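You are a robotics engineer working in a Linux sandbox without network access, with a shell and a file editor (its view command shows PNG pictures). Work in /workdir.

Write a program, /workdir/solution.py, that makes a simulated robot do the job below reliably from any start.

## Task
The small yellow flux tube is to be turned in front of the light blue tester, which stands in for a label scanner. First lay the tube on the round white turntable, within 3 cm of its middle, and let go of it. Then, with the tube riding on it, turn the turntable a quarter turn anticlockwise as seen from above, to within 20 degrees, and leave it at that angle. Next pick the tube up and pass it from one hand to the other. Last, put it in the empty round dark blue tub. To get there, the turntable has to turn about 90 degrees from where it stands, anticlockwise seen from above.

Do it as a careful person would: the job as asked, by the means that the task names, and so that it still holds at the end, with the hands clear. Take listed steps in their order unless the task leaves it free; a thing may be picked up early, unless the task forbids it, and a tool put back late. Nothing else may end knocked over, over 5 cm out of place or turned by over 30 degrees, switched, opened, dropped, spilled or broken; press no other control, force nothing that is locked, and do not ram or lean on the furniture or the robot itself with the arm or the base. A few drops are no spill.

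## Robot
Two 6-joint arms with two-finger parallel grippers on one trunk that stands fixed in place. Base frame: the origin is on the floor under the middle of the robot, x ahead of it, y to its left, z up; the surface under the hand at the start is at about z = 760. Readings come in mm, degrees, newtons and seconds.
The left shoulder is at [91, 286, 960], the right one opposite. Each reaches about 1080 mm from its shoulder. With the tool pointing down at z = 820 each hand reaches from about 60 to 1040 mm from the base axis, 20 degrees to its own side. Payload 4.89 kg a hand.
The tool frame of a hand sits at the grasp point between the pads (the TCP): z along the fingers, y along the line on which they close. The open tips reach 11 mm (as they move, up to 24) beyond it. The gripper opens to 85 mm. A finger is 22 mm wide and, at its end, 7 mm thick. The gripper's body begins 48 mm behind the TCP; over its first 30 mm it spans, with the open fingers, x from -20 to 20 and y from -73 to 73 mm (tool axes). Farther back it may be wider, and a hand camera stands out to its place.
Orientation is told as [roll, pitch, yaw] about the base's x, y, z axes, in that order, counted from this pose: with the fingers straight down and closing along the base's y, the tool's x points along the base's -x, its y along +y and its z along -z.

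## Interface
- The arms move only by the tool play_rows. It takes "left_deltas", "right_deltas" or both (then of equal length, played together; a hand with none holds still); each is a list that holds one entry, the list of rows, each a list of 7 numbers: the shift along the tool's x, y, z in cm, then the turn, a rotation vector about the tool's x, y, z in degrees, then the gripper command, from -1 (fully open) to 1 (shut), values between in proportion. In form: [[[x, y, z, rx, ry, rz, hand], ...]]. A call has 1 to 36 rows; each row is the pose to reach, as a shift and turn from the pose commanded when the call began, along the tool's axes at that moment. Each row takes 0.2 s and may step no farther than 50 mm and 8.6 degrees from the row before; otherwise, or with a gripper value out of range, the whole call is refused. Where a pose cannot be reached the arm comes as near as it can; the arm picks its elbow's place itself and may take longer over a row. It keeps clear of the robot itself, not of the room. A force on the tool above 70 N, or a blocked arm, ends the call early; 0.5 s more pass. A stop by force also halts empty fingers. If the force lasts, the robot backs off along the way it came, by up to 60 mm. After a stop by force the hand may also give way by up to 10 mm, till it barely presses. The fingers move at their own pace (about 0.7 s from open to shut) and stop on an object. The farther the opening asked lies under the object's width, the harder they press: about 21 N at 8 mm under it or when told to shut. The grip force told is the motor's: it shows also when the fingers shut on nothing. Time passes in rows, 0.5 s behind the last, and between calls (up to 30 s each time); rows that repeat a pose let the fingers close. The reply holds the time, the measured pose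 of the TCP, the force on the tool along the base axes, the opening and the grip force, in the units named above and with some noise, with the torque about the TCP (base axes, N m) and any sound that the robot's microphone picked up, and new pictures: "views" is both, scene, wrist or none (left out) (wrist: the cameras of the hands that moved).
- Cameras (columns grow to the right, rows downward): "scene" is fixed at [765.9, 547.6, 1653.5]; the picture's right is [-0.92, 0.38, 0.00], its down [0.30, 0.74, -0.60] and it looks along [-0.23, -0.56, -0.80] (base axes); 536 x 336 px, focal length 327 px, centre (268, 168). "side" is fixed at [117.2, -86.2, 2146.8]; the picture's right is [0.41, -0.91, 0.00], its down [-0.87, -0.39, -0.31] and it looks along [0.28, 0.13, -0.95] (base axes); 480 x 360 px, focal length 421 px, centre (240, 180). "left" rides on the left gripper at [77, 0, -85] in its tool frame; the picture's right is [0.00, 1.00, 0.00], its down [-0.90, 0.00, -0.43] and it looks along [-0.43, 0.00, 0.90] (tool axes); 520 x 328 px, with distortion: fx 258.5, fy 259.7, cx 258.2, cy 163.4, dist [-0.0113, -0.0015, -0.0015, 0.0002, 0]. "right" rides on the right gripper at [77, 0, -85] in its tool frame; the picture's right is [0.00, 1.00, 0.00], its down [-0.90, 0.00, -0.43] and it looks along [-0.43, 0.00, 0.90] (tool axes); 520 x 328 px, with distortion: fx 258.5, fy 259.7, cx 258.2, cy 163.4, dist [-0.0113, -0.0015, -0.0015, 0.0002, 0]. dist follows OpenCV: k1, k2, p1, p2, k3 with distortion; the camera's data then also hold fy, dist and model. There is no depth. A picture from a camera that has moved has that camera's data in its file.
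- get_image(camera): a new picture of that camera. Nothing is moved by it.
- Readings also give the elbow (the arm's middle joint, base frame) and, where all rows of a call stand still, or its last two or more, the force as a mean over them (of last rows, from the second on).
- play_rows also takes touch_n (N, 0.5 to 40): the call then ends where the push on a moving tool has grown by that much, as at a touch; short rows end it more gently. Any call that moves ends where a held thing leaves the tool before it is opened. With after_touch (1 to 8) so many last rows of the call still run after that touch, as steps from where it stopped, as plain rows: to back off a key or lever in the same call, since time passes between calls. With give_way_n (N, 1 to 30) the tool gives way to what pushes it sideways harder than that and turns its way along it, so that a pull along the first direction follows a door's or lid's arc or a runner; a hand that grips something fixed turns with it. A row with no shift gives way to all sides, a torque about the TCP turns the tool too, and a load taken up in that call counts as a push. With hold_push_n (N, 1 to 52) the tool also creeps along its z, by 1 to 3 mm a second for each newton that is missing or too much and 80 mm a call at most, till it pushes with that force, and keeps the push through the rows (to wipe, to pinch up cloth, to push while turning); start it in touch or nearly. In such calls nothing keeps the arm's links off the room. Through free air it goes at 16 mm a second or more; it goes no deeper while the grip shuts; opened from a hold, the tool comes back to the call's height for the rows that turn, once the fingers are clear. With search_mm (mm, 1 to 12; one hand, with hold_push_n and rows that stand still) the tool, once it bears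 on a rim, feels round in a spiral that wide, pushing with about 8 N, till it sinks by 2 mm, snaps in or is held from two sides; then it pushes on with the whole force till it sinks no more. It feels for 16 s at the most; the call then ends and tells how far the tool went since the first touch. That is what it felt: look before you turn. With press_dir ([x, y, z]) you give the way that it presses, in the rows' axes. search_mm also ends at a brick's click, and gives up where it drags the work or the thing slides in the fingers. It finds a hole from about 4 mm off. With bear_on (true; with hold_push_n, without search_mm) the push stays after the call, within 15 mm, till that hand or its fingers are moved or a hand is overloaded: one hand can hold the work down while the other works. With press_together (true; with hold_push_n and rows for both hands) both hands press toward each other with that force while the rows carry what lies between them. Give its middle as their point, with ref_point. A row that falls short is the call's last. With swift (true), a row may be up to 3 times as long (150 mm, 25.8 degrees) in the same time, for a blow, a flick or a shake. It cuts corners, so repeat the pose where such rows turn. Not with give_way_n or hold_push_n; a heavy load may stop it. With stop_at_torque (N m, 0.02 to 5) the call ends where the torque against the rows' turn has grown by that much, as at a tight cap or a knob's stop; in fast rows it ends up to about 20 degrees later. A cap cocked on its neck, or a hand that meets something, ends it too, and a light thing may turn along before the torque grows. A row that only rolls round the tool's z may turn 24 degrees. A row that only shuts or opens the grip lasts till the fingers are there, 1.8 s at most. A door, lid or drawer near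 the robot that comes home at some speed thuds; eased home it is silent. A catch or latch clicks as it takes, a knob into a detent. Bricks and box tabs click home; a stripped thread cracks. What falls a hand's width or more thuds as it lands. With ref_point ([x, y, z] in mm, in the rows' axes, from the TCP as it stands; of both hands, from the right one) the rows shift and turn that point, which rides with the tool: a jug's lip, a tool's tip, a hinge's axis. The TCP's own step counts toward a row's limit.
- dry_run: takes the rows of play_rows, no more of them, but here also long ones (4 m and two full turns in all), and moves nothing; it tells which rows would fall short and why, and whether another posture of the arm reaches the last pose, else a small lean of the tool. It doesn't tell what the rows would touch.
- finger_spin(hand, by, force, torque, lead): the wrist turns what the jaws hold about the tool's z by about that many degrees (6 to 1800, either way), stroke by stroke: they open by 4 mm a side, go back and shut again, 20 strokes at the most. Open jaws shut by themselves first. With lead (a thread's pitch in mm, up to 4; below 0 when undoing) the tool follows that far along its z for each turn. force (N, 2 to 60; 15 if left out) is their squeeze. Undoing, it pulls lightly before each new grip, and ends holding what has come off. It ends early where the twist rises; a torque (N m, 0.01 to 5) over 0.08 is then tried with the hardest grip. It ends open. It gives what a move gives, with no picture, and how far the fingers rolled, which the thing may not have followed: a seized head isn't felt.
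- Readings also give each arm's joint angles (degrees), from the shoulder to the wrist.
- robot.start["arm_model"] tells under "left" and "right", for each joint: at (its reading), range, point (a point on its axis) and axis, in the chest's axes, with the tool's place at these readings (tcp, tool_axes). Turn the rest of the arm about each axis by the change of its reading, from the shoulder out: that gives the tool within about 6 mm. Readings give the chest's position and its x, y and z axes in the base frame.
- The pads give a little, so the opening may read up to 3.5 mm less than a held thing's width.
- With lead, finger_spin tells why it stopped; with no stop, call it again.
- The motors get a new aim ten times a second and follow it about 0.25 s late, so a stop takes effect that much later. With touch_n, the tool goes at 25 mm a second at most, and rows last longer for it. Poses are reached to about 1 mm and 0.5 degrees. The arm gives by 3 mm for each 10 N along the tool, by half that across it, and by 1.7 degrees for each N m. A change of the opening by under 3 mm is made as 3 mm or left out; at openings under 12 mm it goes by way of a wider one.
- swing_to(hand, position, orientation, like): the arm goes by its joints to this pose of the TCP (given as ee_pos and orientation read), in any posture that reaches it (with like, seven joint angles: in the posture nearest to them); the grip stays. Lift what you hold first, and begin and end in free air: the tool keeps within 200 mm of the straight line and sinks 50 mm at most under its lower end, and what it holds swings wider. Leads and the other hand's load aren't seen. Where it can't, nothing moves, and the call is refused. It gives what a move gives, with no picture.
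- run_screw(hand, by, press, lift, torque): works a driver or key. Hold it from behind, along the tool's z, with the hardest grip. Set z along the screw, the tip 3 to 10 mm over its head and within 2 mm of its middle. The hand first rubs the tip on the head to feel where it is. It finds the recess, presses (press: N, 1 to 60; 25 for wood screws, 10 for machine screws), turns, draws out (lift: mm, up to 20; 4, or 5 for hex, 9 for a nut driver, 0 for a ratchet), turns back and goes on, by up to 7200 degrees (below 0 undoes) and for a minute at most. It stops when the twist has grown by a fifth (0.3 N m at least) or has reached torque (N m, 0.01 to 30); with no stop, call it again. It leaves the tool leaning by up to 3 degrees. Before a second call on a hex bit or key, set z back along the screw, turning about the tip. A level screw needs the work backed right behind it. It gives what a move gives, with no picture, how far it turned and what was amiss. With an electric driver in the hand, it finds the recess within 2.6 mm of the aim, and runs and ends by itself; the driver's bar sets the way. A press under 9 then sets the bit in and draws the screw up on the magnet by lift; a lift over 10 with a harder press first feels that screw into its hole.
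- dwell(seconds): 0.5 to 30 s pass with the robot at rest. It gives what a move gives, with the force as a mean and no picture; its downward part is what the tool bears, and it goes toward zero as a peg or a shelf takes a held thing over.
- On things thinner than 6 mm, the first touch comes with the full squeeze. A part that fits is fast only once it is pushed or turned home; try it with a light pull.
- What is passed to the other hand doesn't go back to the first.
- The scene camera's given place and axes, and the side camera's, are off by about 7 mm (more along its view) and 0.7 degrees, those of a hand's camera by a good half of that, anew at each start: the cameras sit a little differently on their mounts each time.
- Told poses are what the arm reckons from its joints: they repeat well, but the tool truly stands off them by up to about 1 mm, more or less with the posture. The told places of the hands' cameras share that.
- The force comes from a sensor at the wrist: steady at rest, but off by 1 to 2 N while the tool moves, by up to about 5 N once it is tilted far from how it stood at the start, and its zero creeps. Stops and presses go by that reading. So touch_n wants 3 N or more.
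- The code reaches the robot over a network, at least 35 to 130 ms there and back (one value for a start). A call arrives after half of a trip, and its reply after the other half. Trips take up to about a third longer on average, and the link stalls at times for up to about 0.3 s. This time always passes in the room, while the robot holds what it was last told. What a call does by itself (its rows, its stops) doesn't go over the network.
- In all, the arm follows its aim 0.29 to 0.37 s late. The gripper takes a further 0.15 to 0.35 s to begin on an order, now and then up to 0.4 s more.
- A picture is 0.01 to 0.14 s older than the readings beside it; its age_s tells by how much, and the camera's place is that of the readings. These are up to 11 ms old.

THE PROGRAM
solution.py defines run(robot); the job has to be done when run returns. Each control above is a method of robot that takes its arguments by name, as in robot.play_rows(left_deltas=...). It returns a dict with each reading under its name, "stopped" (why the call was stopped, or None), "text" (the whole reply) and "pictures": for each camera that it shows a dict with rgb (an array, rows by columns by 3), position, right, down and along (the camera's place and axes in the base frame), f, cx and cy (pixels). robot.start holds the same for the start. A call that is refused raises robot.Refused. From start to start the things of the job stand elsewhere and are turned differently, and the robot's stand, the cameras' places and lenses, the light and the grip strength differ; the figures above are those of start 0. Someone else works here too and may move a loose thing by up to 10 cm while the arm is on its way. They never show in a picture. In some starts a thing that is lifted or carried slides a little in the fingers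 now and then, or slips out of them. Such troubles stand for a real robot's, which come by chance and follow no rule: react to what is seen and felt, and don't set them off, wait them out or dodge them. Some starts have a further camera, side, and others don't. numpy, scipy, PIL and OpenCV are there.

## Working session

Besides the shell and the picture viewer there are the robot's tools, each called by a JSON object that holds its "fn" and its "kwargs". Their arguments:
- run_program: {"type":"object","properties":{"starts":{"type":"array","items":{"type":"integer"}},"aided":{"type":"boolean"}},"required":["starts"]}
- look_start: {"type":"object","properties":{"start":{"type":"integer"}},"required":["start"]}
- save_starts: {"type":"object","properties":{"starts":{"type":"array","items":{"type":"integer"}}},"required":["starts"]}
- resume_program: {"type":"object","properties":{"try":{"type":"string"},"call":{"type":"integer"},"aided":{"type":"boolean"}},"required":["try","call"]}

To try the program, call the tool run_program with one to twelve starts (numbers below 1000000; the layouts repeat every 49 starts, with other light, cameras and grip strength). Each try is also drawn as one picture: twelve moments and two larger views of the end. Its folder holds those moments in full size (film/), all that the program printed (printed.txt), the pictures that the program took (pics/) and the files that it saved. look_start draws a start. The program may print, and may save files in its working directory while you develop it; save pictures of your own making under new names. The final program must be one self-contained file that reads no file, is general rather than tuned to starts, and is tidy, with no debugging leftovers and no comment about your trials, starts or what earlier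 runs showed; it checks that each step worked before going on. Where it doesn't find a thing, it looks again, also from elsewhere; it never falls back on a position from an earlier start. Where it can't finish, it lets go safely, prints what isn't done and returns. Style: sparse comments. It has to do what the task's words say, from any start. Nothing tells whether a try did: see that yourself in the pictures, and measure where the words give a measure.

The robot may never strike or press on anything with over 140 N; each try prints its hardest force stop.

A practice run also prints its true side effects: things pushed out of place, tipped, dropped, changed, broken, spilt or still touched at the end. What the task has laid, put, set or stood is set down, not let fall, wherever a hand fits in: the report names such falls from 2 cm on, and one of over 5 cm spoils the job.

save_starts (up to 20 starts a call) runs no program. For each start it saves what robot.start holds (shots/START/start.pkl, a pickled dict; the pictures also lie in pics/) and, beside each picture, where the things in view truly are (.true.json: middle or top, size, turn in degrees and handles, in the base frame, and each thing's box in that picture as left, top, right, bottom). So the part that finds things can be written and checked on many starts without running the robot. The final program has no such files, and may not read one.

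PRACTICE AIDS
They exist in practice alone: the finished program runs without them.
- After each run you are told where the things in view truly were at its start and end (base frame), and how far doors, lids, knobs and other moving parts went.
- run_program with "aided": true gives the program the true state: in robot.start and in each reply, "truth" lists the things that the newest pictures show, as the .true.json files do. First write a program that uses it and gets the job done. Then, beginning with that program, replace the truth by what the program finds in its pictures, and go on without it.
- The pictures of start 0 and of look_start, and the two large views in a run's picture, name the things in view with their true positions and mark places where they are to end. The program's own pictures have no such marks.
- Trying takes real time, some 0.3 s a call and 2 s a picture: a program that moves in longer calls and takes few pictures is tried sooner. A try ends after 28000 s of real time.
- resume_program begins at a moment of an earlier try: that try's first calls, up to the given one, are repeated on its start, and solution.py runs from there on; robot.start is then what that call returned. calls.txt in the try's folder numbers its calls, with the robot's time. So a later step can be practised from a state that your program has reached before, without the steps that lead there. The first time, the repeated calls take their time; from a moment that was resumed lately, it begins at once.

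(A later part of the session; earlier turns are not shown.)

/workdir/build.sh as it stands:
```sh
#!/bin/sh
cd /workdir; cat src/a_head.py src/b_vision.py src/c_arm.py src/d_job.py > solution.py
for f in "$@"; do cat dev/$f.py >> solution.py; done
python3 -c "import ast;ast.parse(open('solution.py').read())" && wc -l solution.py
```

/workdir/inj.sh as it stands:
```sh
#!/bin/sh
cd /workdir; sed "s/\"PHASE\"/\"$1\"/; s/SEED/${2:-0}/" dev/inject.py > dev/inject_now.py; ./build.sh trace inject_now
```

```bash
cd /workdir && python3 dev/sum.py 'runs/021*'; cut -c1-230 runs/021_start73/out.txt | sed -n 1,140p
```

```text
021_start1 mv5 drag90 r[1,3,8]p0 tubT831.9 op=20.3 tubmv28 | 0.45:0.77 0.75:0.99 0.7:1 0.55:0.92 0.6:1 0.33:0.58 0.3:0.56
021_start64 mv7 drag90 l[-4,-1,6]p-4 r[7,4,-4]p1 tubT833.4 op=19.9 tubmv10 | 0.45:0.76 0.75:0.99 0.7:0.97 0.55:0.85 0.6:0.95 0.33:0.67 0.3:0.56
021_start67 mv21 drag90 tubT830.1 op=20.0 tubmv34 | 0.45:0.78 0.75:0.99 0.7:1 0.55:0.82 0.6:0.98 0.33:0.54 0.3:0.63
021_start71 mv8 drag90 l[-3,0,4]p-3 r[-2,2,5]p0 tubT831.9 op=19.6 tubmv8 | 0.45:0.79 0.75:0.99 0.7:1 0.55:0.9 0.6:1 0.33:0.68 0.3:0.67
021_start73 mv1 [call 18] STOP stopped in row 9 (left hand): the held thing left the tool; the commanded pose is now move left P[796.9,322.4,995.6][-180,0,135] !! Trouble('the tube slipped out of the left hand') [call 44] STOP stopped in row 5 (left hand): the held thing left the tool; the commanded pose is now move left P[776.7,294.3,995.6][-180,15,114] !! Trouble('the tube slipped out of the left hand') drag90 tubT832.6 op=19.6 tubmv7 | 0.45:0.72 0.75:1 0.7:0.98 0.55:0.88 0.6:1 0.33:0.67 0.3:0.63
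021_start74 mv4 drag90 r[7,4,3]p0 tubT830.9 op=19.6 tubmv4 | 0.45:0.76 0.75:1 0.7:0.99 0.55:0.87 0.6:0.99 0.33:0.62 0.3:0.56
021_start75 mv17 drag90 r[5,1,6]p1 tubT833.0 op=20.4 tubmv11 | 0.45:0.74 0.75:0.99 0.7:0.99 0.55:0.92 0.6:1 0.33:0.72 0.3:0.58
021_start76 mv18 drag90 l[-3,1,5]p-3 r[3,5,4]p0 tubT830.1 op=19.9 tubmv36 | 0.45:0.82 0.75:0.96 0.7:0.97 0.55:0.83 0.6:0.96 0.33:0.52 0.3:0.58
021_start77 mv8 drag90 r[1,3,13]p-1 tubT832.4 op=20.3 tubmv12 | 0.45:0.72 0.75:0.96 0.7:0.97 0.55:0.85 0.6:0.94 0.33:0.6 0.3:0.51
021_start78 mv6 l[5,0,1]p-2 drag90 r[2,-1,5]p0 tubT832.8 op=20.4 tubmv10 | 0.45:0.84 0.75:0.99 0.7:0.95 0.55:0.86 0.6:0.96 0.33:0.68 0.3:0.61
021_start79 mv13 drag90 r[3,4,4]p0 tubT830.7 op=19.5 tubmv7 | 0.45:0.82 0.75:0.99 0.7:1 0.55:0.8 0.6:0.97 0.33:0.74 0.3:0.61
021_start80 mv20 drag90 l[-4,0,4]p-3 tubT833.3 op=20.4 tubmv16 | 0.45:0.77 0.75:0.99 0.7:0.97 0.55:0.86 0.6:0.99 0.33:0.63 0.3:0.63
  best [1.0, 0.33, 0.34, 0.73, 0.14, 0.12, 0.46, 0.16, 0.04, 1.0, 0.36, 0.37] least 0.5 -> P[762.2,97.6,913.7][0,0,0]
  best [0.94, 0.17, 0.3, 0.94, 0.34, 0.43, 0.64, 0.64] least 0.3 -> P[373.3,-78.1,757.9][0,0,0]
  best [1.0, 0.82, 1.0, 1.0] least 0.7 -> P[795.3,324.2,768.6][-2,0,-45]
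move right P[480.0,-230.0,1100.0][180,0,180] -> None t=7.1 at[479.7, -229.8, 1099.5] op=85.2 g=0.0 F=[0.3, -0.3, 0.2] 
move left P[762.2,97.6,1003.7][-180,0,-160] -> None t=10.6 at[762.6, 97.6, 1003.7] op=40.4 g=0.1 F=[0.0, 0.4, 0.0] 
  [pic 0 call 3] left 
  best [0.72, 0.03, 0.12] least 0.45 -> P[758.9,98.0,911.0][0,0,0]
move left P[758.9,98.0,1001.0][-180,0,-160] -> None t=12.2 at[758.7, 97.5, 1001.8] op=40.4 g=0.1 F=[0.0, 0.6, 0.1] 
  [pic 1 call 5] left 
  best [0.84, 0.0, 0.12] least 0.45 -> P[759.2,98.0,910.9][0,0,0]
move left P[759.2,98.0,1000.9][180,0,80] -> None t=18.1 at[759.1, 98.2, 1000.3] op=40.4 g=0.0 F=[0.1, 0.2, -0.3] 
  [pic 2 call 7] left 
  best [0.82, 0.12, 0.14] least 0.45 -> P[762.8,97.2,910.6][0,0,0]
survey  -> None plate=P[760.8,96.6,910.6][0,0,0] tube=P[795.3,324.2,768.6][-2,0,-45] tub=P[373.3,-78.1,757.9][0,0,0] turned=0.0 shift=[-0.9, -1.9, 0.0]
move left P[797.4,322.0,995.6][-180,0,135] -> None t=21.7 at[798.1, 322.0, 996.3] op=40.4 g=0.1 F=[-0.1, -0.2, 0.1] 
  [pic 3 call 9] left 
  best [1.0] least 0.75 -> P[794.2,325.4,768.4][1,0,-45]
move left P[796.3,323.3,995.6][-180,0,135] -> None t=23.6 at[796.9, 323.5, 995.2] op=40.4 g=0.1 F=[-0.1, 0.1, 0.1] 
feel left P[796.3,323.3,851.0][-180,0,135] 5 6 -> False t=30.3 at[795.9, 323.2, 851.6] op=40.4 g=0.1 F=[-0.1, 0.2, 0.1] 
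  [pic 4 call 12] left 
  best [1.0] least 0.7 -> P[794.4,324.3,767.9][1,1,-45]
approach  left  -> P[796.5,322.2,782.5][180,0,135] plate=P[760.8,96.6,910.6][0,0,0] tube=P[794.4,324.3,767.9][1,1,-45] tub=P[373.3,-78.1,757.9][0,0,0] turned=0.0 shift=[-0.9, -1.9, 0.0]
feel left P[796.5,322.2,810.5][180,0,135] 5.00 6.00 -> False t=33.3 at[796.1, 322.5, 810.7] op=40.4 g=0.1 F=[0.0, 0.5, 0.5] 
feel left P[796.5,322.2,767.5][180,0,135] -> True t=37.2 at[796.4, 322.2, 782.3] op=40.4 g=0.0 F=[-0.1, 0.4, 0.8] stopped in row 16 (left hand): the force on the tool changed by as much as was asked; the commanded pose now lies on
move left P[796.4,322.2,784.3][-180,0,135] -> None t=38.5 at[796.5, 322.1, 784.3] op=40.4 g=0.0 F=[0.2, 0.4, 0.1] 
grip left 0 -> None t=40.0 at[796.6, 322.1, 784.3] op=18.8 g=22.3 F=[0.1, 0.4, 0.3] 
  [pic 5 call 17] left 
  best [0.98] least 0.55 -> P[794.8,324.4,768.3][0,2,-47]
see_held left P[3.1,0.0,16.4][-180,-1,-180] -> P[3.0,0.4,16.0][-180,-2,-178] 
calibrate left 760.65 -> None [-0.9, -2.3, 0.6]
  [call 18] STOP stopped in row 9 (left hand): the held thing left the tool; the commanded pose is now the measured one
  [call 18] heard: thud
move left P[796.9,322.4,995.6][-180,0,135] !! Trouble('the tube slipped out of the left hand')
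move left P[796.2,322.1,1055.5][-180,0,135] 20 -> None t=45.2 at[796.0, 322.1, 1055.4] op=0.0 g=15.5 F=[-0.1, 0.5, -0.4] 
move left P[796.0,321.9,995.6][180,0,133] -> None t=46.6 at[796.3, 322.1, 995.8] op=40.0 g=0.0 F=[0.3, 0.5, 0.1] 
  [pic 6 call 22] left 
  best [1.0] least 0.75 -> P[781.5,340.5,767.1][0,0,-36]
move left P[783.9,338.8,995.6][180,0,144] -> None t=48.7 at[783.8, 338.8, 995.4] op=40.0 g=0.0 F=[0.2, 0.1, -0.4] 
feel left P[783.9,338.8,849.7][180,0,144] 5 6 -> False t=55.6 at[784.3, 338.8, 849.4] op=40.0 g=0.1 F=[-0.1, 0.3, 0.5] 
  [pic 7 call 25] left 
  best [1.0] least 0.7 -> P[782.2,339.1,766.4][1,1,-35]
approach  left  -> P[784.6,337.4,781.0][180,0,145] plate=P[760.8,96.6,910.6][0,0,0] tube=P[782.2,339.1,766.4][1,1,-35] tub=P[373.3,-78.1,757.9][0,0,0] turned=0.0 shift=[-0.9, -2.3, 0.6]
feel left P[784.6,337.4,809.0][180,0,145] 5.00 6.00 -> False t=58.6 at[784.0, 337.5, 809.5] op=40.0 g=0.0 F=[-0.1, 0.7, 0.1] 
feel left P[784.6,337.4,766.0][180,0,145] -> True t=62.4 at[784.9, 337.5, 782.5] op=40.0 g=0.0 F=[0.0, 0.7, 0.6] stopped in row 16 (left hand): the force on the tool changed by as much as was asked; the commanded pose now lies on 
move left P[784.9,337.5,784.5][180,0,145] -> None t=63.7 at[784.6, 337.6, 784.4] op=40.0 g=0.0 F=[0.2, 0.6, -0.1] 
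grip left 0 -> None t=65.3 at[784.6, 337.6, 784.4] op=0.0 g=17.5 F=[0.0, 0.7, -0.2] 
grip left 40.00 -> None t=67.1 at[784.6, 337.6, 784.4] op=40.0 g=0.1 F=[-0.2, 0.5, 0.1] 
move left P[784.6,337.6,844.4][180,0,145] 20 -> None t=69.0 at[784.8, 337.3, 844.3] op=40.0 g=0.1 F=[0.1, 0.1, -0.1] 
move left P[784.8,337.3,995.6][180,0,145] -> None t=71.1 at[784.4, 337.4, 995.4] op=40.0 g=0.1 F=[-0.4, 0.6, 0.0] 
move left P[784.6,337.4,995.6][180,0,-35] -> None t=78.9 at[784.7, 337.6, 995.8] op=40.0 g=0.0 F=[-0.4, -0.2, -0.5] 
  [pic 8 call 34] left 
  best [1.0] least 0.75 -> P[801.6,242.3,769.9][-1,0,-66]
move left P[778.3,294.8,995.6][180,15,114] -> None t=89.1 at[778.9, 295.0, 995.7] op=40.0 g=0.1 F=[-0.4, 0.8, 0.0] 
feel left P[793.9,259.7,852.3][180,15,114] 5 6 -> False t=96.0 at[793.3, 259.7, 852.4] op=40.0 g=0.0 F=[-0.9, 0.2, 0.0] 
  [pic 9 call 38] left 
  best [0.98] least 0.7 -> P[799.3,242.8,767.5][2,1,-66]
approach  left  -> P[798.8,244.0,784.3][180,15,114] plate=P[760.8,96.6,910.6][0,0,0] tube=P[799.3,242.8,767.5][2,1,-66] tub=P[373.3,-78.1,757.9][0,0,0] turned=0.0 shift=[-0.9, -2.3, 0.6]
feel left P[795.8,250.7,811.3][180,15,114] 5.00 6.00 -> False t=99.1 at[795.6, 250.6, 811.9] op=40.0 g=0.0 F=[-0.3, 0.9, 0.1] 
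feel left P[800.3,240.5,769.8][180,15,114] -> True t=102.9 at[799.1, 243.9, 784.5] op=40.0 g=0.1 F=[-0.1, 0.3, 0.7] stopped in row 16 (left hand): the force on the tool changed by as much as was asked; the commanded pose now lies 
move left P[799.1,243.9,786.5][-180,15,114] -> None t=104.2 at[799.2, 243.8, 786.4] op=40.0 g=0.0 F=[-0.2, 0.7, -0.1] 
grip left 0 -> None t=105.7 at[799.2, 243.8, 786.4] op=18.8 g=21.6 F=[-0.2, 0.7, -0.2] 
  [pic 10 call 43] left 
  best [0.88] least 0.55 -> P[799.1,242.7,767.7][2,1,-66]
see_held left P[3.8,-0.0,18.5][-180,-16,180] -> P[3.8,-0.6,18.4][-178,-16,-180] 
calibrate left 760.82 -> None [-0.9, -1.7, 0.5]
  [call 44] STOP stopped in row 5 (left hand): the held thing left the tool; the commanded pose is now the measured one
move left P[776.7,294.3,995.6][-180,15,114] !! Trouble('the tube slipped out of the left hand')
move left P[778.2,291.6,978.9][-180,15,114] 20 -> None t=110.5 at[777.8, 291.3, 979.2] op=0.0 g=17.6 F=[-0.2, 1.1, -0.6] 
move left P[776.1,295.3,995.6][-180,15,114] -> None t=111.8 at[776.2, 295.2, 995.5] op=40.0 g=0.0 F=[-0.5, 0.6, -0.5] 
move left P[785.9,273.6,995.6][180,0,114] -> None t=113.4 at[786.6, 273.5, 995.5] op=40.0 g=0.0 F=[-0.1, 0.8, -1.0] 
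  [pic 11 call 49] left 
  best [1.0] least 0.75 -> P[792.5,265.5,768.8][2,0,-65]
move left P[793.8,262.8,995.6][180,0,115] -> None t=115.3 at[793.1, 262.7, 995.4] op=40.0 g=0.0 F=[-0.3, 0.7, -0.3] 
feel left P[793.8,262.8,851.4][180,0,115] 5 6 -> False t=122.0 at[793.5, 263.1, 851.4] op=40.0 g=0.1 F=[-0.1, 0.1, 0.2] 
  [pic 12 call 52] left 
  best [1.0] least 0.7 -> P[792.9,263.7,767.5][0,0,-65]
approach  left  -> P[794.2,261.0,782.1][180,0,115] plate=P[760.8,96.6,910.6][0,0,0] tube=P[792.9,263.7,767.5][0,0,-65] tub=P[373.3,-78.1,757.9][0,0,0] turned=0.0 shift=[-0.9, -1.7, 0.5]
feel left P[794.2,261.0,810.1][180,0,115] 5.00 6.00 -> False t=125.1 at[794.6, 261.3, 810.3] op=40.0 g=0.2 F=[-0.2, 0.2, 0.0] 
feel left P[794.2,261.0,767.1][180,0,115] -> True t=129.0 at[794.4, 261.0, 782.5] op=40.0 g=0.2 F=[-0.2, 0.3, 0.5] stopped in row 17 (left hand): the force on the tool changed by as much as was asked; the commanded pose now lies o
move left P[794.4,261.0,784.5][180,0,115] -> None t=130.3 at[794.3, 260.9, 784.8] op=40.0 g=0.0 F=[-0.1, 0.2, 0.3] 
grip left 0 -> None t=132.0 at[794.3, 260.9, 784.8] op=18.8 g=21.9 F=[-0.3, 0.3, -0.2] 
  [pic 13 call 57] left 
  best [0.91] least 0.55 -> P[793.5,263.5,767.6][2,2,-66]
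see_held left P[3.1,-0.0,17.3][180,0,180] -> P[2.6,0.4,17.2][-179,-1,-179] 
calibrate left 760.81 -> None [-0.9, -2.1, 0.3]
move left P[794.3,260.1,995.6][180,0,115] -> None t=134.6 at[794.2, 260.8, 995.2] op=18.8 g=22.1 F=[-0.1, -0.2, -1.1] 
move left P[760.8,96.6,1000.6][180,0,165] -> None t=137.6 at[760.7, 96.2, 1001.1] op=18.8 g=21.6 F=[0.1, 0.3, -0.8] 
  [pic 14 call 60] left 
  best [0.84, 0.08, 0.07] least 0.45 -> P[760.8,96.5,910.6][0,0,0]
  [pic 15 call 61] left 
  best [0.94] least 0.55 -> P[759.1,97.3,983.5][1,0,-16]
see_held left P[2.6,0.0,17.0][-179,-1,-179] -> P[1.8,0.7,17.6][-178,0,-179] 
move left P[762.4,95.4,955.2][180,0,165] 25 -> None t=139.6 at[762.9, 95.3, 954.9] op=18.8 g=22.1 F=[0.1, -0.1, -0.2] 
feel left P[762.4,95.4,920.2][180,0,165] -> True t=143.8 at[762.6, 95.3, 936.2] op=18.8 g=22.0 F=[-0.2, -0.4, -0.1] 
grip left 40.00 -> None t=145.3 at[762.6, 95.2, 936.2] op=40.4 g=0.0 F=[0.1, 0.0, -0.2] 
move left P[762.4,95.0,995.6][180,0,165] -> None t=146.6 at[762.1, 96.0, 995.2] op=40.4 g=0.0 F=[0.0, -0.3, -0.8] 
move left P[760.8,96.5,1000.6][180,0,75] -> None t=150.9 at[761.5, 96.0, 1001.1] op=40.4 g=0.1 F=[-0.1, 0.1, -0.4] 
  [pic 16 call 68] left 
  best [0.81, 0.16] least 0.45 -> P[760.5,96.7,910.4][0,0,0]
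  best [1.0] least 0.6 -> P[761.3,97.9,919.5][0,-1,-15]
tube_on_plate  -> 1.46 plate=P[760.5,96.7,910.4][0,0,0] tube=P[761.3,97.9,919.5][0,-1,-15] tub=P[373.3,-78.1,757.9][0,0,0] turned=0.0 shift=[-0.9, -2.1, 0.3]
move left P[766.4,164.4,985.4][180,0,85] -> None t=152.9 at[766.4, 164.9, 985.0] op=0.0 g=15.5 F=[-0.3, -0.4, -0.2] 
move left P[766.4,164.4,952.4][180,0,85] 25 -> None t=154.2 at[766.4, 164.6, 952.3] op=0.0 g=15.3 F=[0.0, 0.2, 0.1] 
feel left P[766.4,164.4,918.4][180,0,85] -> True t=157.1 at[766.2, 164.4, 935.3] op=0.0 g=15.1 F=[-0.3, 0.2, 0.6] stopped in row 11 (left hand): the force on the tool changed by as much as was asked; the commanded pose now lies on
move left P[693.0,102.4,975.5][180,0,175] 20 -> None t=165.9 at[693.1, 102.6, 972.1] op=0.0 g=15.2 F=[0.0, 0.0, -0.7] 
drag_plate  90.00 -> None plate=P[760.5,96.7,910.4][0,0,0] tube=P[761.3,97.9,919.5][0,-1,-15] tub=P[373.3,-78.1,757.9][0,0,0] turned=90.2 shift=[-0.9, -2.1, 0.3]
move left P[693.1,102.6,995.4][180,0,175] -> None t=167.2 at[693.0, 102.4, 995.3] op=40.0 g=0.1 F=[-0.2, 0.3, -0.7] 
move left P[760.5,96.7,1000.4][180,0,75] -> None t=171.9 at[760.4, 96.6, 1001.0] op=40.0 g=0.0 F=[-0.2, 0.3, 0.1] 
  [pic 17 call 76] left 
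  best [0.91, 0.17, 0.09] least 0.45 -> P[754.0,97.6,910.7][0,0,0]
  best [1.0] least 0.6 -> P[753.4,98.1,915.9][2,1,71]
tube_on_plate  -> 0.74 plate=P[754.0,97.6,910.7][0,0,0] tube=P[753.4,98.1,915.9][2,1,71] tub=P[373.3,-78.1,757.9][0,0,0] turned=90.2 shift=[-0.9, -2.1, 0.3]
turn  -> None plate=P[754.0,97.6,910.7][0,0,0] tube=P[753.4,98.1,915.9][2,1,71] tub=P[373.3,-78.1,757.9][0,0,0] turned=85.5 shift=[-0.9, -2.1, 0.3]
move left P[758.0,111.3,995.7][180,0,71] -> None t=173.7 at[758.2, 111.5, 995.3] op=40.0 g=0.0 F=[-0.1, 0.0, 0.1] 
  [pic 18 call 78] left 
  best [1.0] least 0.75 -> P[753.0,98.0,916.1][1,1,71]
feel left P[757.7,111.2,998.7][180,0,71] 5 6 -> False t=175.1 at[757.3, 110.6, 998.6] op=40.0 g=0.0 F=[-0.3, -0.2, -0.3] 
  [pic 19 call 80] left 
  best [1.0] least 0.7 -> P[753.3,98.3,916.6][2,1,71]
approach  left  -> P[757.9,111.5,931.2][180,0,71] plate=P[754.0,97.6,910.7][0,0,0] tube=P[753.3,98.3,916.6][2,1,71] tub=P[373.3,-78.1,757.9][0,0,0] turned=85.5 shift=[-0.9, -2.1, 0.3]
feel left P[757.9,111.5,959.2][180,0,71] 5.00 6.00 -> False t=178.0 at[757.6, 111.9, 959.7] op=40.0 g=0.0 F=[-0.2, -0.1, 0.2] 
feel left P[757.9,111.5,916.2][180,0,71] -> True t=181.7 at[757.8, 111.8, 934.2] op=40.0 g=0.0 F=[-0.4, 0.5, 0.0] stopped in row 16 (left hand): the force on the tool changed by as much as was asked; the commanded pose now lies on
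move left P[757.8,111.8,936.2][-180,0,71] -> None t=182.9 at[757.6, 111.9, 936.2] op=40.0 g=0.0 F=[0.0, 0.0, -0.5] 
grip left 0 -> None t=184.7 at[757.6, 111.9, 936.3] op=16.8 g=21.8 F=[-0.2, 0.4, -0.5] 
  [pic 20 call 85] left 
  best [0.95] least 0.55 -> P[751.8,95.8,913.3][2,3,72]
see_held left P[-14.3,0.0,19.6][-180,-1,0] -> P[-17.1,-0.1,23.0][-178,-3,-1] 
calibrate left 912.46 -> None [-0.9, -2.0, -5.9]
move left P[757.9,111.8,995.7][-180,0,71] -> None t=186.1 at[757.6, 111.7, 995.8] op=16.8 g=21.6 F=[-0.1, -0.3, -0.7] 
move left P[754.0,97.6,1000.7][180,25,75] -> None t=188.2 at[754.0, 98.4, 1000.2] op=16.4 g=21.4 F=[-0.2, 0.9, -2.1] 
  [pic 21 call 88] left 
  best [0.91] least 0.55 -> P[747.0,72.2,991.9][1,30,75]
see_held left P[-17.1,0.0,16.8][-178,-3,-1] -> P[-20.9,0.0,19.1][-179,-5,0] 
move right P[639.3,-48.4,1075.6][118,11,143] -> None t=191.9 at[639.1, -48.0, 1075.1] op=34.0 g=0.1 F=[-1.9, -6.1, -3.9] 
move right P[703.1,19.2,1026.8][118,11,143] 25 -> None t=194.2 at[702.7, 19.2, 1027.1] op=34.0 g=0.1 F=[-2.1, -5.8, -3.6] 
  [pic 22 call 91] left 
  best [0.93] least 0.55 -> P[746.9,71.3,991.3][1,31,75]
see_held left P[-20.9,0.0,19.1][-179,-5,0] -> P[-21.5,0.3,20.0][-179,-5,0] 
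feel right P[730.5,48.1,1005.9][118,11,143] 4 5 -> False t=197.7 at[730.9, 47.7, 1006.2] op=34.0 g=0.1 F=[-2.4, -6.4, -3.6] 
grip right 0 -> None t=199.4 at[731.1, 47.7, 1006.7] op=8.8 g=22.2 F=[-2.0, -5.9, -0.8] 
```

```bash
cd /workdir && cat dev/vl.py | head -30; python3 dev/vl.py runs/021_start73 16 17; grep -h "tube_on_plate" runs/021_start*/out.txt | cut -c1-110
```

```text
import pickle,sys,numpy as np,cv2
log=pickle.load(open(sys.argv[1]+'/log.pkl','rb'))
idx=[int(a) for a in sys.argv[2:]] or range(len(log))
ims=[]
for i in idx:
    im=log[i]['pic']['rgb'][:,:,::-1].copy(); cv2.putText(im,f"{i} {log[i]['tag']}",(5,20),0,0.6,(0,255,255),2); ims.append(im)
H=max(i.shape[0] for i in ims);W=max(i.shape[1] for i in ims);n=3
out=np.zeros((H*((len(ims)+n-1)//n),W*n,3),np.uint8)
for k,i in enumerate(ims): out[k//n*H:k//n*H+i.shape[0],k%n*W:k%n*W+i.shape[1]]=i
cv2.imwrite('dev/v.png',out)
tube_on_plate  -> 2.51 plate=P[760.3,95.4,911.0][0,0,0] tube=P[762.8,95.8,920.0][-1,-1,-15] tub=P[415.7,-88.1,
tube_on_plate  -> 2.38 plate=P[753.9,96.2,911.1][0,0,0] tube=P[754.3,98.6,917.7][2,1,71] tub=P[415.7,-88.1,757
tube_on_plate  -> 1.31 plate=P[794.1,58.8,911.2][0,0,0] tube=P[794.3,60.1,919.5][-4,0,-12] tub=P[393.4,-135.3,
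tube_on_plate  -> 0.26 plate=P[787.6,59.8,911.5][0,0,0] tube=P[787.4,59.7,917.2][0,1,76] tub=P[393.4,-135.3,75
tube_on_plate  -> 2.33 plate=P[830.3,96.2,911.0][0,0,0] tube=P[832.6,96.0,920.3][-1,-1,-17] tub=P[406.6,-100.6
tube_on_plate  -> 2.25 plate=P[823.9,97.4,911.4][0,0,0] tube=P[825.3,99.1,917.4][3,1,68] tub=P[406.6,-100.6,75
tube_on_plate  -> 2.41 plate=P[794.5,131.2,909.7][0,0,0] tube=P[796.7,130.2,917.8][-1,0,-12] tub=P[393.7,-69.9
tube_on_plate  -> 2.26 plate=P[787.8,132.2,909.8][0,0,0] tube=P[789.8,133.3,915.5][3,1,73] tub=P[393.7,-69.9,7
tube_on_plate  -> 1.46 plate=P[760.5,96.7,910.4][0,0,0] tube=P[761.3,97.9,919.5][0,-1,-15] tub=P[373.3,-78.1,7
tube_on_plate  -> 0.74 plate=P[754.0,97.6,910.7][0,0,0] tube=P[753.4,98.1,915.9][2,1,71] tub=P[373.3,-78.1,757
tube_on_plate  -> 0.26 plate=P[761.2,94.9,908.7][0,0,0] tube=P[761.3,95.1,916.1][0,0,-17] tub=P[357.5,-76.8,75
tube_on_plate  -> 0.38 plate=P[754.5,95.8,908.9][0,0,0] tube=P[754.4,95.5,914.2][2,1,70] tub=P[357.5,-76.8,757
tube_on_plate  -> 2.03 plate=P[761.7,162.9,910.7][0,0,0] tube=P[763.0,164.4,919.4][-2,-1,-16] tub=P[358.4,1.2,
tube_on_plate  -> 2.04 plate=P[755.0,164.0,911.4][0,0,0] tube=P[754.5,166.0,918.3][0,1,73] tub=P[358.4,1.2,759
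tube_on_plate  -> 2.18 plate=P[759.5,95.5,910.1][0,0,0] tube=P[761.5,96.3,918.8][-2,0,-15] tub=P[365.6,-68.8,7
tube_on_plate  -> 2.09 plate=P[752.8,96.4,910.3][0,0,0] tube=P[753.5,98.4,916.5][0,1,71] tub=P[365.6,-68.8,759
tube_on_plate  -> 0.84 plate=P[795.7,131.3,910.7][0,0,0] tube=P[795.9,130.5,918.1][1,0,-12] tub=P[397.7,-33.0,
tube_on_plate  -> 1.08 plate=P[789.0,132.4,911.0][0,0,0] tube=P[790.0,132.1,916.5][3,1,73] tub=P[397.7,-33.0,7
tube_on_plate  -> 0.96 plate=P[725.2,129.9,910.5][0,0,0] tube=P[724.7,130.7,918.7][-1,0,-16] tub=P[347.3,3.0,7
tube_on_plate  -> 1.46 plate=P[718.3,130.8,910.9][0,0,0] tube=P[717.4,129.6,916.2][0,1,73] tub=P[347.3,3.0,757
tube_on_plate  -> 0.68 plate=P[795.0,60.9,909.3][0,0,0] tube=P[795.7,61.0,918.4][-1,0,-17] tub=P[441.3,-97.6,7
tube_on_plate  -> 0.59 plate=P[788.7,61.6,909.4][0,0,0] tube=P[789.2,61.4,915.2][1,0,68] tub=P[441.3,-97.6,758
tube_on_plate  -> 0.89 plate=P[759.6,95.3,909.7][0,0,0] tube=P[759.2,96.1,918.1][-1,0,-15] tub=P[350.2,-118.3,
tube_on_plate  -> 1.07 plate=P[753.0,96.4,910.1][0,0,0] tube=P[752.5,95.4,915.3][0,1,71] tub=P[350.2,-118.3,75
```

View /workdir/dev/v.png

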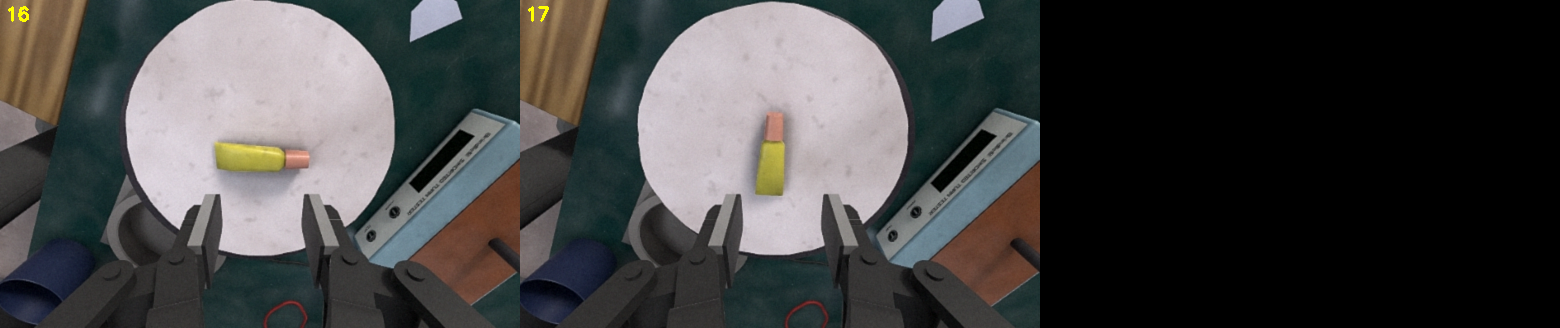

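```bash
cd /workdir && ./inj.sh tub 1
```

```text
889 solution.py
```

{"fn": "run_program", "kwargs": {"starts": [2,3,4,5,6,7,9,10], "aided": true}}

```text
start 2: the program ran to its end; ended at 1733 s after 787 calls; force stops 0; side effects: none; picture: runs/022_start2/film.png
truly, at the start (base frame, mm): yellow flux tube middle [857.0, 320.0, 767.0], turned -45.0 degrees; turntable plate top [792.0, 57.0, 912.0], turned -135.0 degrees; turntable middle [792.0, 57.0, 906.0], turned to 0.0 degrees (shut 0.0, open 360.0); dark blue tub middle [401.0, -159.0, 803.0], turned -148.0 degrees; red test probe middle [503.0, -290.0, 769.0], turned 135.0 degrees; unwound stator core middle [792.0, 57.0, 825.0], turned -135.0 degrees; earth lead middle [800.0, -252.0, 766.0]
truly, at the end (base frame, mm): yellow flux tube middle [663.0, -18.0, 807.0], turned -144.0 degrees; turntable plate top [792.0, 57.0, 912.0], turned -48.0 degrees; turntable middle [792.0, 57.0, 906.0], turned to 86.9 degrees (shut 0.0, open 360.0); dark blue tub middle [401.0, -159.0, 803.0], turned -148.0 degrees; red test probe middle [503.0, -290.0, 769.0], turned 135.0 degrees; probe lead middle [683.0, -409.0, 764.0]
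truly, parts that move: turntable turns from 0 (shut) to 360 (open) degrees: 0 at the start, 0 to 86.9 on the way, 86.9 at the end; coil tester power key slides from 0 (shut) to 2 (open) mm: -0 at the start, -0 to -0 on the way, -0 at the end; coil tester test key slides from 0 (shut) to 2 (open) mm: -0 at the start, -0 to -0 on the way, -0 at the end; insulation tester power key slides from 0 (shut) to 2 (open) mm: -0 at the start, -0 to -0 on the way, -0 at the end; high voltage key slides from 0 (shut) to 2 (open) mm: -0 at the start, -0 to -0 on the way, -0 at the end; test voltage dial turns from 0 (shut) to 100 (open) degrees: 0 at the start, 0 to 0 on the way, 0 at the end
INJECTED drop at [544. -93. 996.]
Trying again: the tube slipped out of the right hand.
Trying again: the tube isn't seen at one place.
Trying again: the tube isn't seen at one place.
Trying again: the tube isn't seen at one place.
Trying again: the tube isn't seen at one place.
Trying again: the tube isn't seen at one place.
Trying again: the tube isn't seen at one place.
Not done: put the tube in the tub (the tube isn't seen at one place).

start 3: the program ran to its end; ended at 187 s after 85 calls; force stops 0; side effects: none; picture: runs/022_start3/film.png
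truly, at the start (base frame, mm): yellow flux tube middle [729.0, 360.0, 767.0], turned -45.0 degrees; turntable plate top [721.0, 127.0, 912.0], turned -135.0 degrees; turntable middle [721.0, 127.0, 906.0], turned to 0.0 degrees (shut 0.0, open 360.0); dark blue tub middle [352.0, -96.0, 803.0], turned 141.0 degrees; unwound stator core middle [721.0, 127.0, 825.0], turned -135.0 degrees; earth lead middle [729.0, -182.0, 766.0]; red test probe middle [432.0, -219.0, 769.0], turned 135.0 degrees; coil tester test key middle [836.0, -83.0, 796.0], slid to -0.0 (shut 0.0, open 2.0); coil tester power key middle [869.0, -49.0, 796.0], slid to -0.0 (shut 0.0, open 2.0)
truly, at the end (base frame, mm): yellow flux tube middle [351.0, -106.0, 774.0], turned 18.0 degrees; turntable plate top [721.0, 127.0, 912.0], turned -48.0 degrees; turntable middle [721.0, 127.0, 906.0], turned to 87.2 degrees (shut 0.0, open 360.0); dark blue tub middle [352.0, -96.0, 803.0], turned 141.0 degrees; red test probe middle [432.0, -219.0, 769.0], turned 135.0 degrees; probe lead middle [612.0, -339.0, 764.0]; turntable base middle [721.0, 127.0, 895.0], turned -135.0 degrees; test voltage dial middle [721.0, -403.0, 820.0], turned to 0.0 degrees (shut 0.0, open 100.0); earth lead middle [729.0, -182.0, 766.0]; unwound stator core middle [721.0, 127.0, 825.0], turned -135.0 degrees; high voltage key middle [767.0, -371.0, 797.0], slid to -0.0 (shut 0.0, open 2.0)
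truly, parts that move: turntable turns from 0 (shut) to 360 (open) degrees: 0 at the start, -0.1 to 87.2 on the way, 87.2 at the end; coil tester test key slides from 0 (shut) to 2 (open) mm: -0 at the start, -0 to -0 on the way, -0 at the end; coil tester power key slides from 0 (shut) to 2 (open) mm: -0 at the start, -0 to -0 on the way, -0 at the end; test voltage dial turns from 0 (shut) to 100 (open) degrees: 0 at the start, 0 to 0 on the way, 0 at the end; high voltage key slides from 0 (shut) to 2 (open) mm: -0 at the start, -0 to -0 on the way, -0 at the end
INJECTED drop at [423. -68. 993.]
Trying again: the tube slipped out of the right hand.
Done: the turntable was turned by 87 degrees and the tube is in the tub.

start 4: the program ran to its end; ended at 197 s after 99 calls; force stops 0; side effects: none; picture: runs/022_start4/film.png
truly, at the start (base frame, mm): yellow flux tube middle [810.0, 375.0, 767.0], turned -45.0 degrees; turntable plate top [757.0, 92.0, 912.0], turned -135.0 degrees; turntable middle [757.0, 92.0, 906.0], turned to 0.0 degrees (shut 0.0, open 360.0); dark blue tub middle [424.0, -92.0, 803.0], turned 146.0 degrees; turntable base middle [757.0, 92.0, 895.0], turned -135.0 degrees; red test probe middle [467.0, -254.0, 769.0], turned 135.0 degrees; unwound stator core middle [757.0, 92.0, 825.0], turned -135.0 degrees
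truly, at the end (base frame, mm): yellow flux tube middle [422.0, -93.0, 771.0], turned -1.0 degrees; turntable plate top [757.0, 92.0, 912.0], turned -49.0 degrees; turntable middle [757.0, 92.0, 906.0], turned to 86.1 degrees (shut 0.0, open 360.0); dark blue tub middle [424.0, -92.0, 803.0], turned 146.0 degrees; red test probe middle [467.0, -254.0, 769.0], turned 135.0 degrees; probe lead middle [648.0, -374.0, 764.0]; earth lead middle [764.0, -217.0, 766.0]; turntable base middle [757.0, 92.0, 895.0], turned -135.0 degrees; test voltage dial middle [757.0, -439.0, 820.0], turned to 0.0 degrees (shut 0.0, open 100.0)
truly, parts that move: turntable turns from 0 (shut) to 360 (open) degrees: 0 at the start, 0 to 86.1 on the way, 86.1 at the end; test voltage dial turns from 0 (shut) to 100 (open) degrees: 0 at the start, 0 to 0 on the way, 0 at the end; coil tester power key slides from 0 (shut) to 2 (open) mm: -0 at the start, -0 to -0 on the way, -0 at the end; coil tester test key slides from 0 (shut) to 2 (open) mm: -0 at the start, -0 to -0 on the way, -0 at the end; insulation tester power key slides from 0 (shut) to 2 (open) mm: -0 at the start, -0 to -0 on the way, -0 at the end; high voltage key slides from 0 (shut) to 2 (open) mm: -0 at the start, -0 to -0 on the way, -0 at the end
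INJECTED drop at [ 668.   23. 1001.]
Trying again: the tube slipped out of the right hand.
Done: the turntable was turned by 86 degrees and the tube is in the tub.

start 5: the program ran to its end; ended at 172 s after 85 calls; force stops 0; side effects: none; picture: runs/022_start5/film.png
truly, at the start (base frame, mm): yellow flux tube middle [793.0, 395.0, 767.0], turned -45.0 degrees; turntable plate top [721.0, 127.0, 912.0], turned -135.0 degrees; turntable middle [721.0, 127.0, 906.0], turned to 0.0 degrees (shut 0.0, open 360.0); dark blue tub middle [329.0, -63.0, 803.0], turned -77.0 degrees; turntable base middle [721.0, 127.0, 895.0], turned -135.0 degrees; unwound stator core middle [721.0, 127.0, 825.0], turned -135.0 degrees; red test probe middle [432.0, -219.0, 769.0], turned 135.0 degrees
truly, at the end (base frame, mm): yellow flux tube middle [316.0, -71.0, 769.0], turned -76.0 degrees; turntable plate top [721.0, 127.0, 912.0], turned -47.0 degrees; turntable middle [721.0, 127.0, 906.0], turned to 87.5 degrees (shut 0.0, open 360.0); dark blue tub middle [329.0, -63.0, 803.0], turned -77.0 degrees; red test probe middle [432.0, -219.0, 769.0], turned 135.0 degrees; probe lead middle [612.0, -339.0, 764.0]; turntable base middle [721.0, 127.0, 895.0], turned -135.0 degrees; test voltage dial middle [721.0, -403.0, 820.0], turned to 0.0 degrees (shut 0.0, open 100.0); earth lead middle [729.0, -182.0, 766.0]; unwound stator core middle [721.0, 127.0, 825.0], turned -135.0 degrees; high voltage key middle [767.0, -371.0, 797.0], slid to -0.0 (shut 0.0, open 2.0)
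truly, parts that move: turntable turns from 0 (shut) to 360 (open) degrees: 0 at the start, -0.1 to 87.6 on the way, 87.5 at the end; test voltage dial turns from 0 (shut) to 100 (open) degrees: 0 at the start, 0 to 0 on the way, 0 at the end; high voltage key slides from 0 (shut) to 2 (open) mm: -0 at the start, -0 to -0 on the way, -0 at the end; coil tester power key slides from 0 (shut) to 2 (open) mm: -0 at the start, -0 to -0 on the way, -0 at the end; coil tester test key slides from 0 (shut) to 2 (open) mm: -0 at the start, -0 to -0 on the way, -0 at the end
INJECTED drop at [ 677.   76. 1007.]
Trying again: the tube slipped out of the right hand.
Done: the turntable was turned by 87 degrees and the tube is in the tub.

start 6: the program ran to its end; ended at 168 s after 85 calls; force stops 0; side effects: none; picture: runs/022_start6/film.png
truly, at the start (base frame, mm): yellow flux tube middle [733.0, 337.0, 767.0], turned -45.0 degrees; turntable plate top [757.0, 92.0, 912.0], turned -135.0 degrees; turntable middle [757.0, 92.0, 906.0], turned to 0.0 degrees (shut 0.0, open 360.0); dark blue tub middle [360.0, -63.0, 803.0], turned 116.0 degrees
truly, at the end (base frame, mm): yellow flux tube middle [355.0, -63.0, 771.0], turned 5.0 degrees; turntable plate top [757.0, 92.0, 912.0], turned -49.0 degrees; turntable middle [757.0, 92.0, 906.0], turned to 86.4 degrees (shut 0.0, open 360.0); dark blue tub middle [360.0, -63.0, 803.0], turned 116.0 degrees; red test probe middle [467.0, -254.0, 769.0], turned 135.0 degrees; probe lead middle [648.0, -374.0, 764.0]; turntable base middle [757.0, 92.0, 895.0], turned -135.0 degrees; earth lead middle [764.0, -217.0, 766.0]; test voltage dial middle [757.0, -439.0, 820.0], turned to 0.0 degrees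 (shut 0.0, open 100.0)
truly, parts that move: turntable turns from 0 (shut) to 360 (open) degrees: 0 at the start, -0.1 to 86.5 on the way, 86.4 at the end; test voltage dial turns from 0 (shut) to 100 (open) degrees: 0 at the start, 0 to 0 on the way, 0 at the end; coil tester power key slides from 0 (shut) to 2 (open) mm: -0 at the start, -0 to -0 on the way, -0 at the end; coil tester test key slides from 0 (shut) to 2 (open) mm: -0 at the start, -0 to -0 on the way, -0 at the end
INJECTED drop at [ 684.   36. 1007.]
Trying again: the tube slipped out of the right hand.
Done: the turntable was turned by 86 degrees and the tube is in the tub.

start 7: the program ran to its end; ended at 266 s after 124 calls; force stops 0; side effects: none; picture: runs/022_start7/film.png
truly, at the start (base frame, mm): yellow flux tube middle [848.0, 410.0, 767.0], turned -45.0 degrees; turntable plate top [792.0, 127.0, 912.0], turned -135.0 degrees; turntable middle [792.0, 127.0, 906.0], turned to 0.0 degrees (shut 0.0, open 360.0); dark blue tub middle [420.0, -38.0, 803.0], turned -120.0 degrees; red test probe middle [503.0, -219.0, 769.0], turned 135.0 degrees; turntable base middle [792.0, 127.0, 895.0], turned -135.0 degrees; earth lead middle [800.0, -182.0, 766.0]; probe lead middle [683.0, -339.0, 764.0]; unwound stator core middle [792.0, 127.0, 825.0], turned -135.0 degrees
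truly, at the end (base frame, mm): yellow flux tube middle [470.0, 2.0, 767.0], turned -83.0 degrees; turntable plate top [792.0, 127.0, 912.0], turned -48.0 degrees; turntable middle [792.0, 127.0, 906.0], turned to 86.6 degrees (shut 0.0, open 360.0); dark blue tub middle [420.0, -38.0, 803.0], turned -120.0 degrees; red test probe middle [503.0, -219.0, 769.0], turned 135.0 degrees; probe lead middle [683.0, -339.0, 764.0]; turntable base middle [792.0, 127.0, 895.0], turned -135.0 degrees
truly, parts that move: turntable turns from 0 (shut) to 360 (open) degrees: 0 at the start, -0.1 to 86.6 on the way, 86.6 at the end; coil tester power key slides from 0 (shut) to 2 (open) mm: -0 at the start, -0 to -0 on the way, -0 at the end; coil tester test key slides from 0 (shut) to 2 (open) mm: -0 at the start, -0 to -0 on the way, -0 at the end
INJECTED drop at [536. -13. 994.]
Trying again: the tube slipped out of the right hand.
Trying again: the hand has no room at the tube.
Trying again: the hand has no room at the tube.
Trying again: the hand has no room at the tube.
Trying again: the hand has no room at the tube.
Trying again: the hand has no room at the tube.
Trying again: the hand has no room at the tube.
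Not done: put the tube in the tub (the hand has no room at the tube).

start 9: the program ran to its end; ended at 182 s after 85 calls; force stops 0; side effects: none; picture: runs/022_start9/film.png
truly, at the start (base frame, mm): yellow flux tube middle [859.0, 295.0, 767.0], turned -45.0 degrees; turntable plate top [792.0, 57.0, 912.0], turned -135.0 degrees; turntable middle [792.0, 57.0, 906.0], turned to 0.0 degrees (shut 0.0, open 360.0); dark blue tub middle [407.0, -105.0, 803.0], turned 23.0 degrees; turntable base middle [792.0, 57.0, 895.0], turned -135.0 degrees; red test probe middle [503.0, -290.0, 769.0], turned 135.0 degrees; unwound stator core middle [792.0, 57.0, 825.0], turned -135.0 degrees; earth lead middle [800.0, -252.0, 766.0]
truly, at the end (base frame, mm): yellow flux tube middle [408.0, -103.0, 771.0], turned -6.0 degrees; turntable plate top [792.0, 57.0, 912.0], turned -45.0 degrees; turntable middle [792.0, 57.0, 906.0], turned to 89.7 degrees (shut 0.0, open 360.0); dark blue tub middle [406.0, -105.0, 803.0], turned 23.0 degrees; red test probe middle [503.0, -290.0, 769.0], turned 135.0 degrees; probe lead middle [683.0, -409.0, 764.0]
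truly, parts that move: turntable turns from 0 (shut) to 360 (open) degrees: 0 at the start, 0 to 89.7 on the way, 89.7 at the end; coil tester power key slides from 0 (shut) to 2 (open) mm: -0 at the start, -0 to -0 on the way, -0 at the end; coil tester test key slides from 0 (shut) to 2 (open) mm: -0 at the start, -0 to -0 on the way, -0 at the end
INJECTED drop at [438. -93. 992.]
Trying again: the tube slipped out of the right hand.
Done: the turntable was turned by 89 degrees and the tube is in the tub.

start 10: the program ran to its end; ended at 178 s after 85 calls; force stops 0; side effects: none; picture: runs/022_start10/film.png
truly, at the start (base frame, mm): yellow flux tube middle [752.0, 381.0, 767.0], turned -45.0 degrees; turntable plate top [757.0, 163.0, 912.0], turned -135.0 degrees; turntable middle [757.0, 163.0, 906.0], turned to 0.0 degrees (shut 0.0, open 360.0); dark blue tub middle [351.0, -14.0, 803.0], turned -71.0 degrees; red test probe middle [467.0, -184.0, 769.0], turned 135.0 degrees; earth lead middle [764.0, -146.0, 766.0]; unwound stator core middle [757.0, 163.0, 825.0], turned -135.0 degrees; probe lead middle [648.0, -303.0, 764.0]; coil tester test key middle [871.0, -48.0, 796.0], slid to -0.0 (shut 0.0, open 2.0); coil tester power key middle [905.0, -14.0, 796.0], slid to -0.0 (shut 0.0, open 2.0); test voltage dial middle [757.0, -368.0, 820.0], turned to 0.0 degrees (shut 0.0, open 100.0)
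truly, at the end (base frame, mm): yellow flux tube middle [357.0, -14.0, 771.0], turned 180.0 degrees; turntable plate top [757.0, 163.0, 912.0], turned -47.0 degrees; turntable middle [757.0, 163.0, 906.0], turned to 87.8 degrees (shut 0.0, open 360.0); dark blue tub middle [351.0, -14.0, 803.0], turned -71.0 degrees; red test probe middle [467.0, -184.0, 769.0], turned 135.0 degrees; probe lead middle [648.0, -303.0, 764.0]; turntable base middle [757.0, 163.0, 895.0], turned -135.0 degrees; test voltage dial middle [757.0, -368.0, 820.0], turned to 0.0 degrees (shut 0.0, open 100.0); unwound stator core middle [757.0, 163.0, 825.0], turned -135.0 degrees; earth lead middle [764.0, -146.0, 766.0]
truly, parts that move: turntable turns from 0 (shut) to 360 (open) degrees: 0 at the start, -0.1 to 87.8 on the way, 87.8 at the end; coil tester test key slides from 0 (shut) to 2 (open) mm: -0 at the start, -0 to -0 on the way, -0 at the end; coil tester power key slides from 0 (shut) to 2 (open) mm: -0 at the start, -0 to -0 on the way, -0 at the end; test voltage dial turns from 0 (shut) to 100 (open) degrees: 0 at the start, 0 to 0 on the way, 0 at the end
INJECTED drop at [423.  12. 994.]
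Trying again: the tube slipped out of the right hand.
Done: the turntable was turned by 88 degrees and the tube is in the tub.
```

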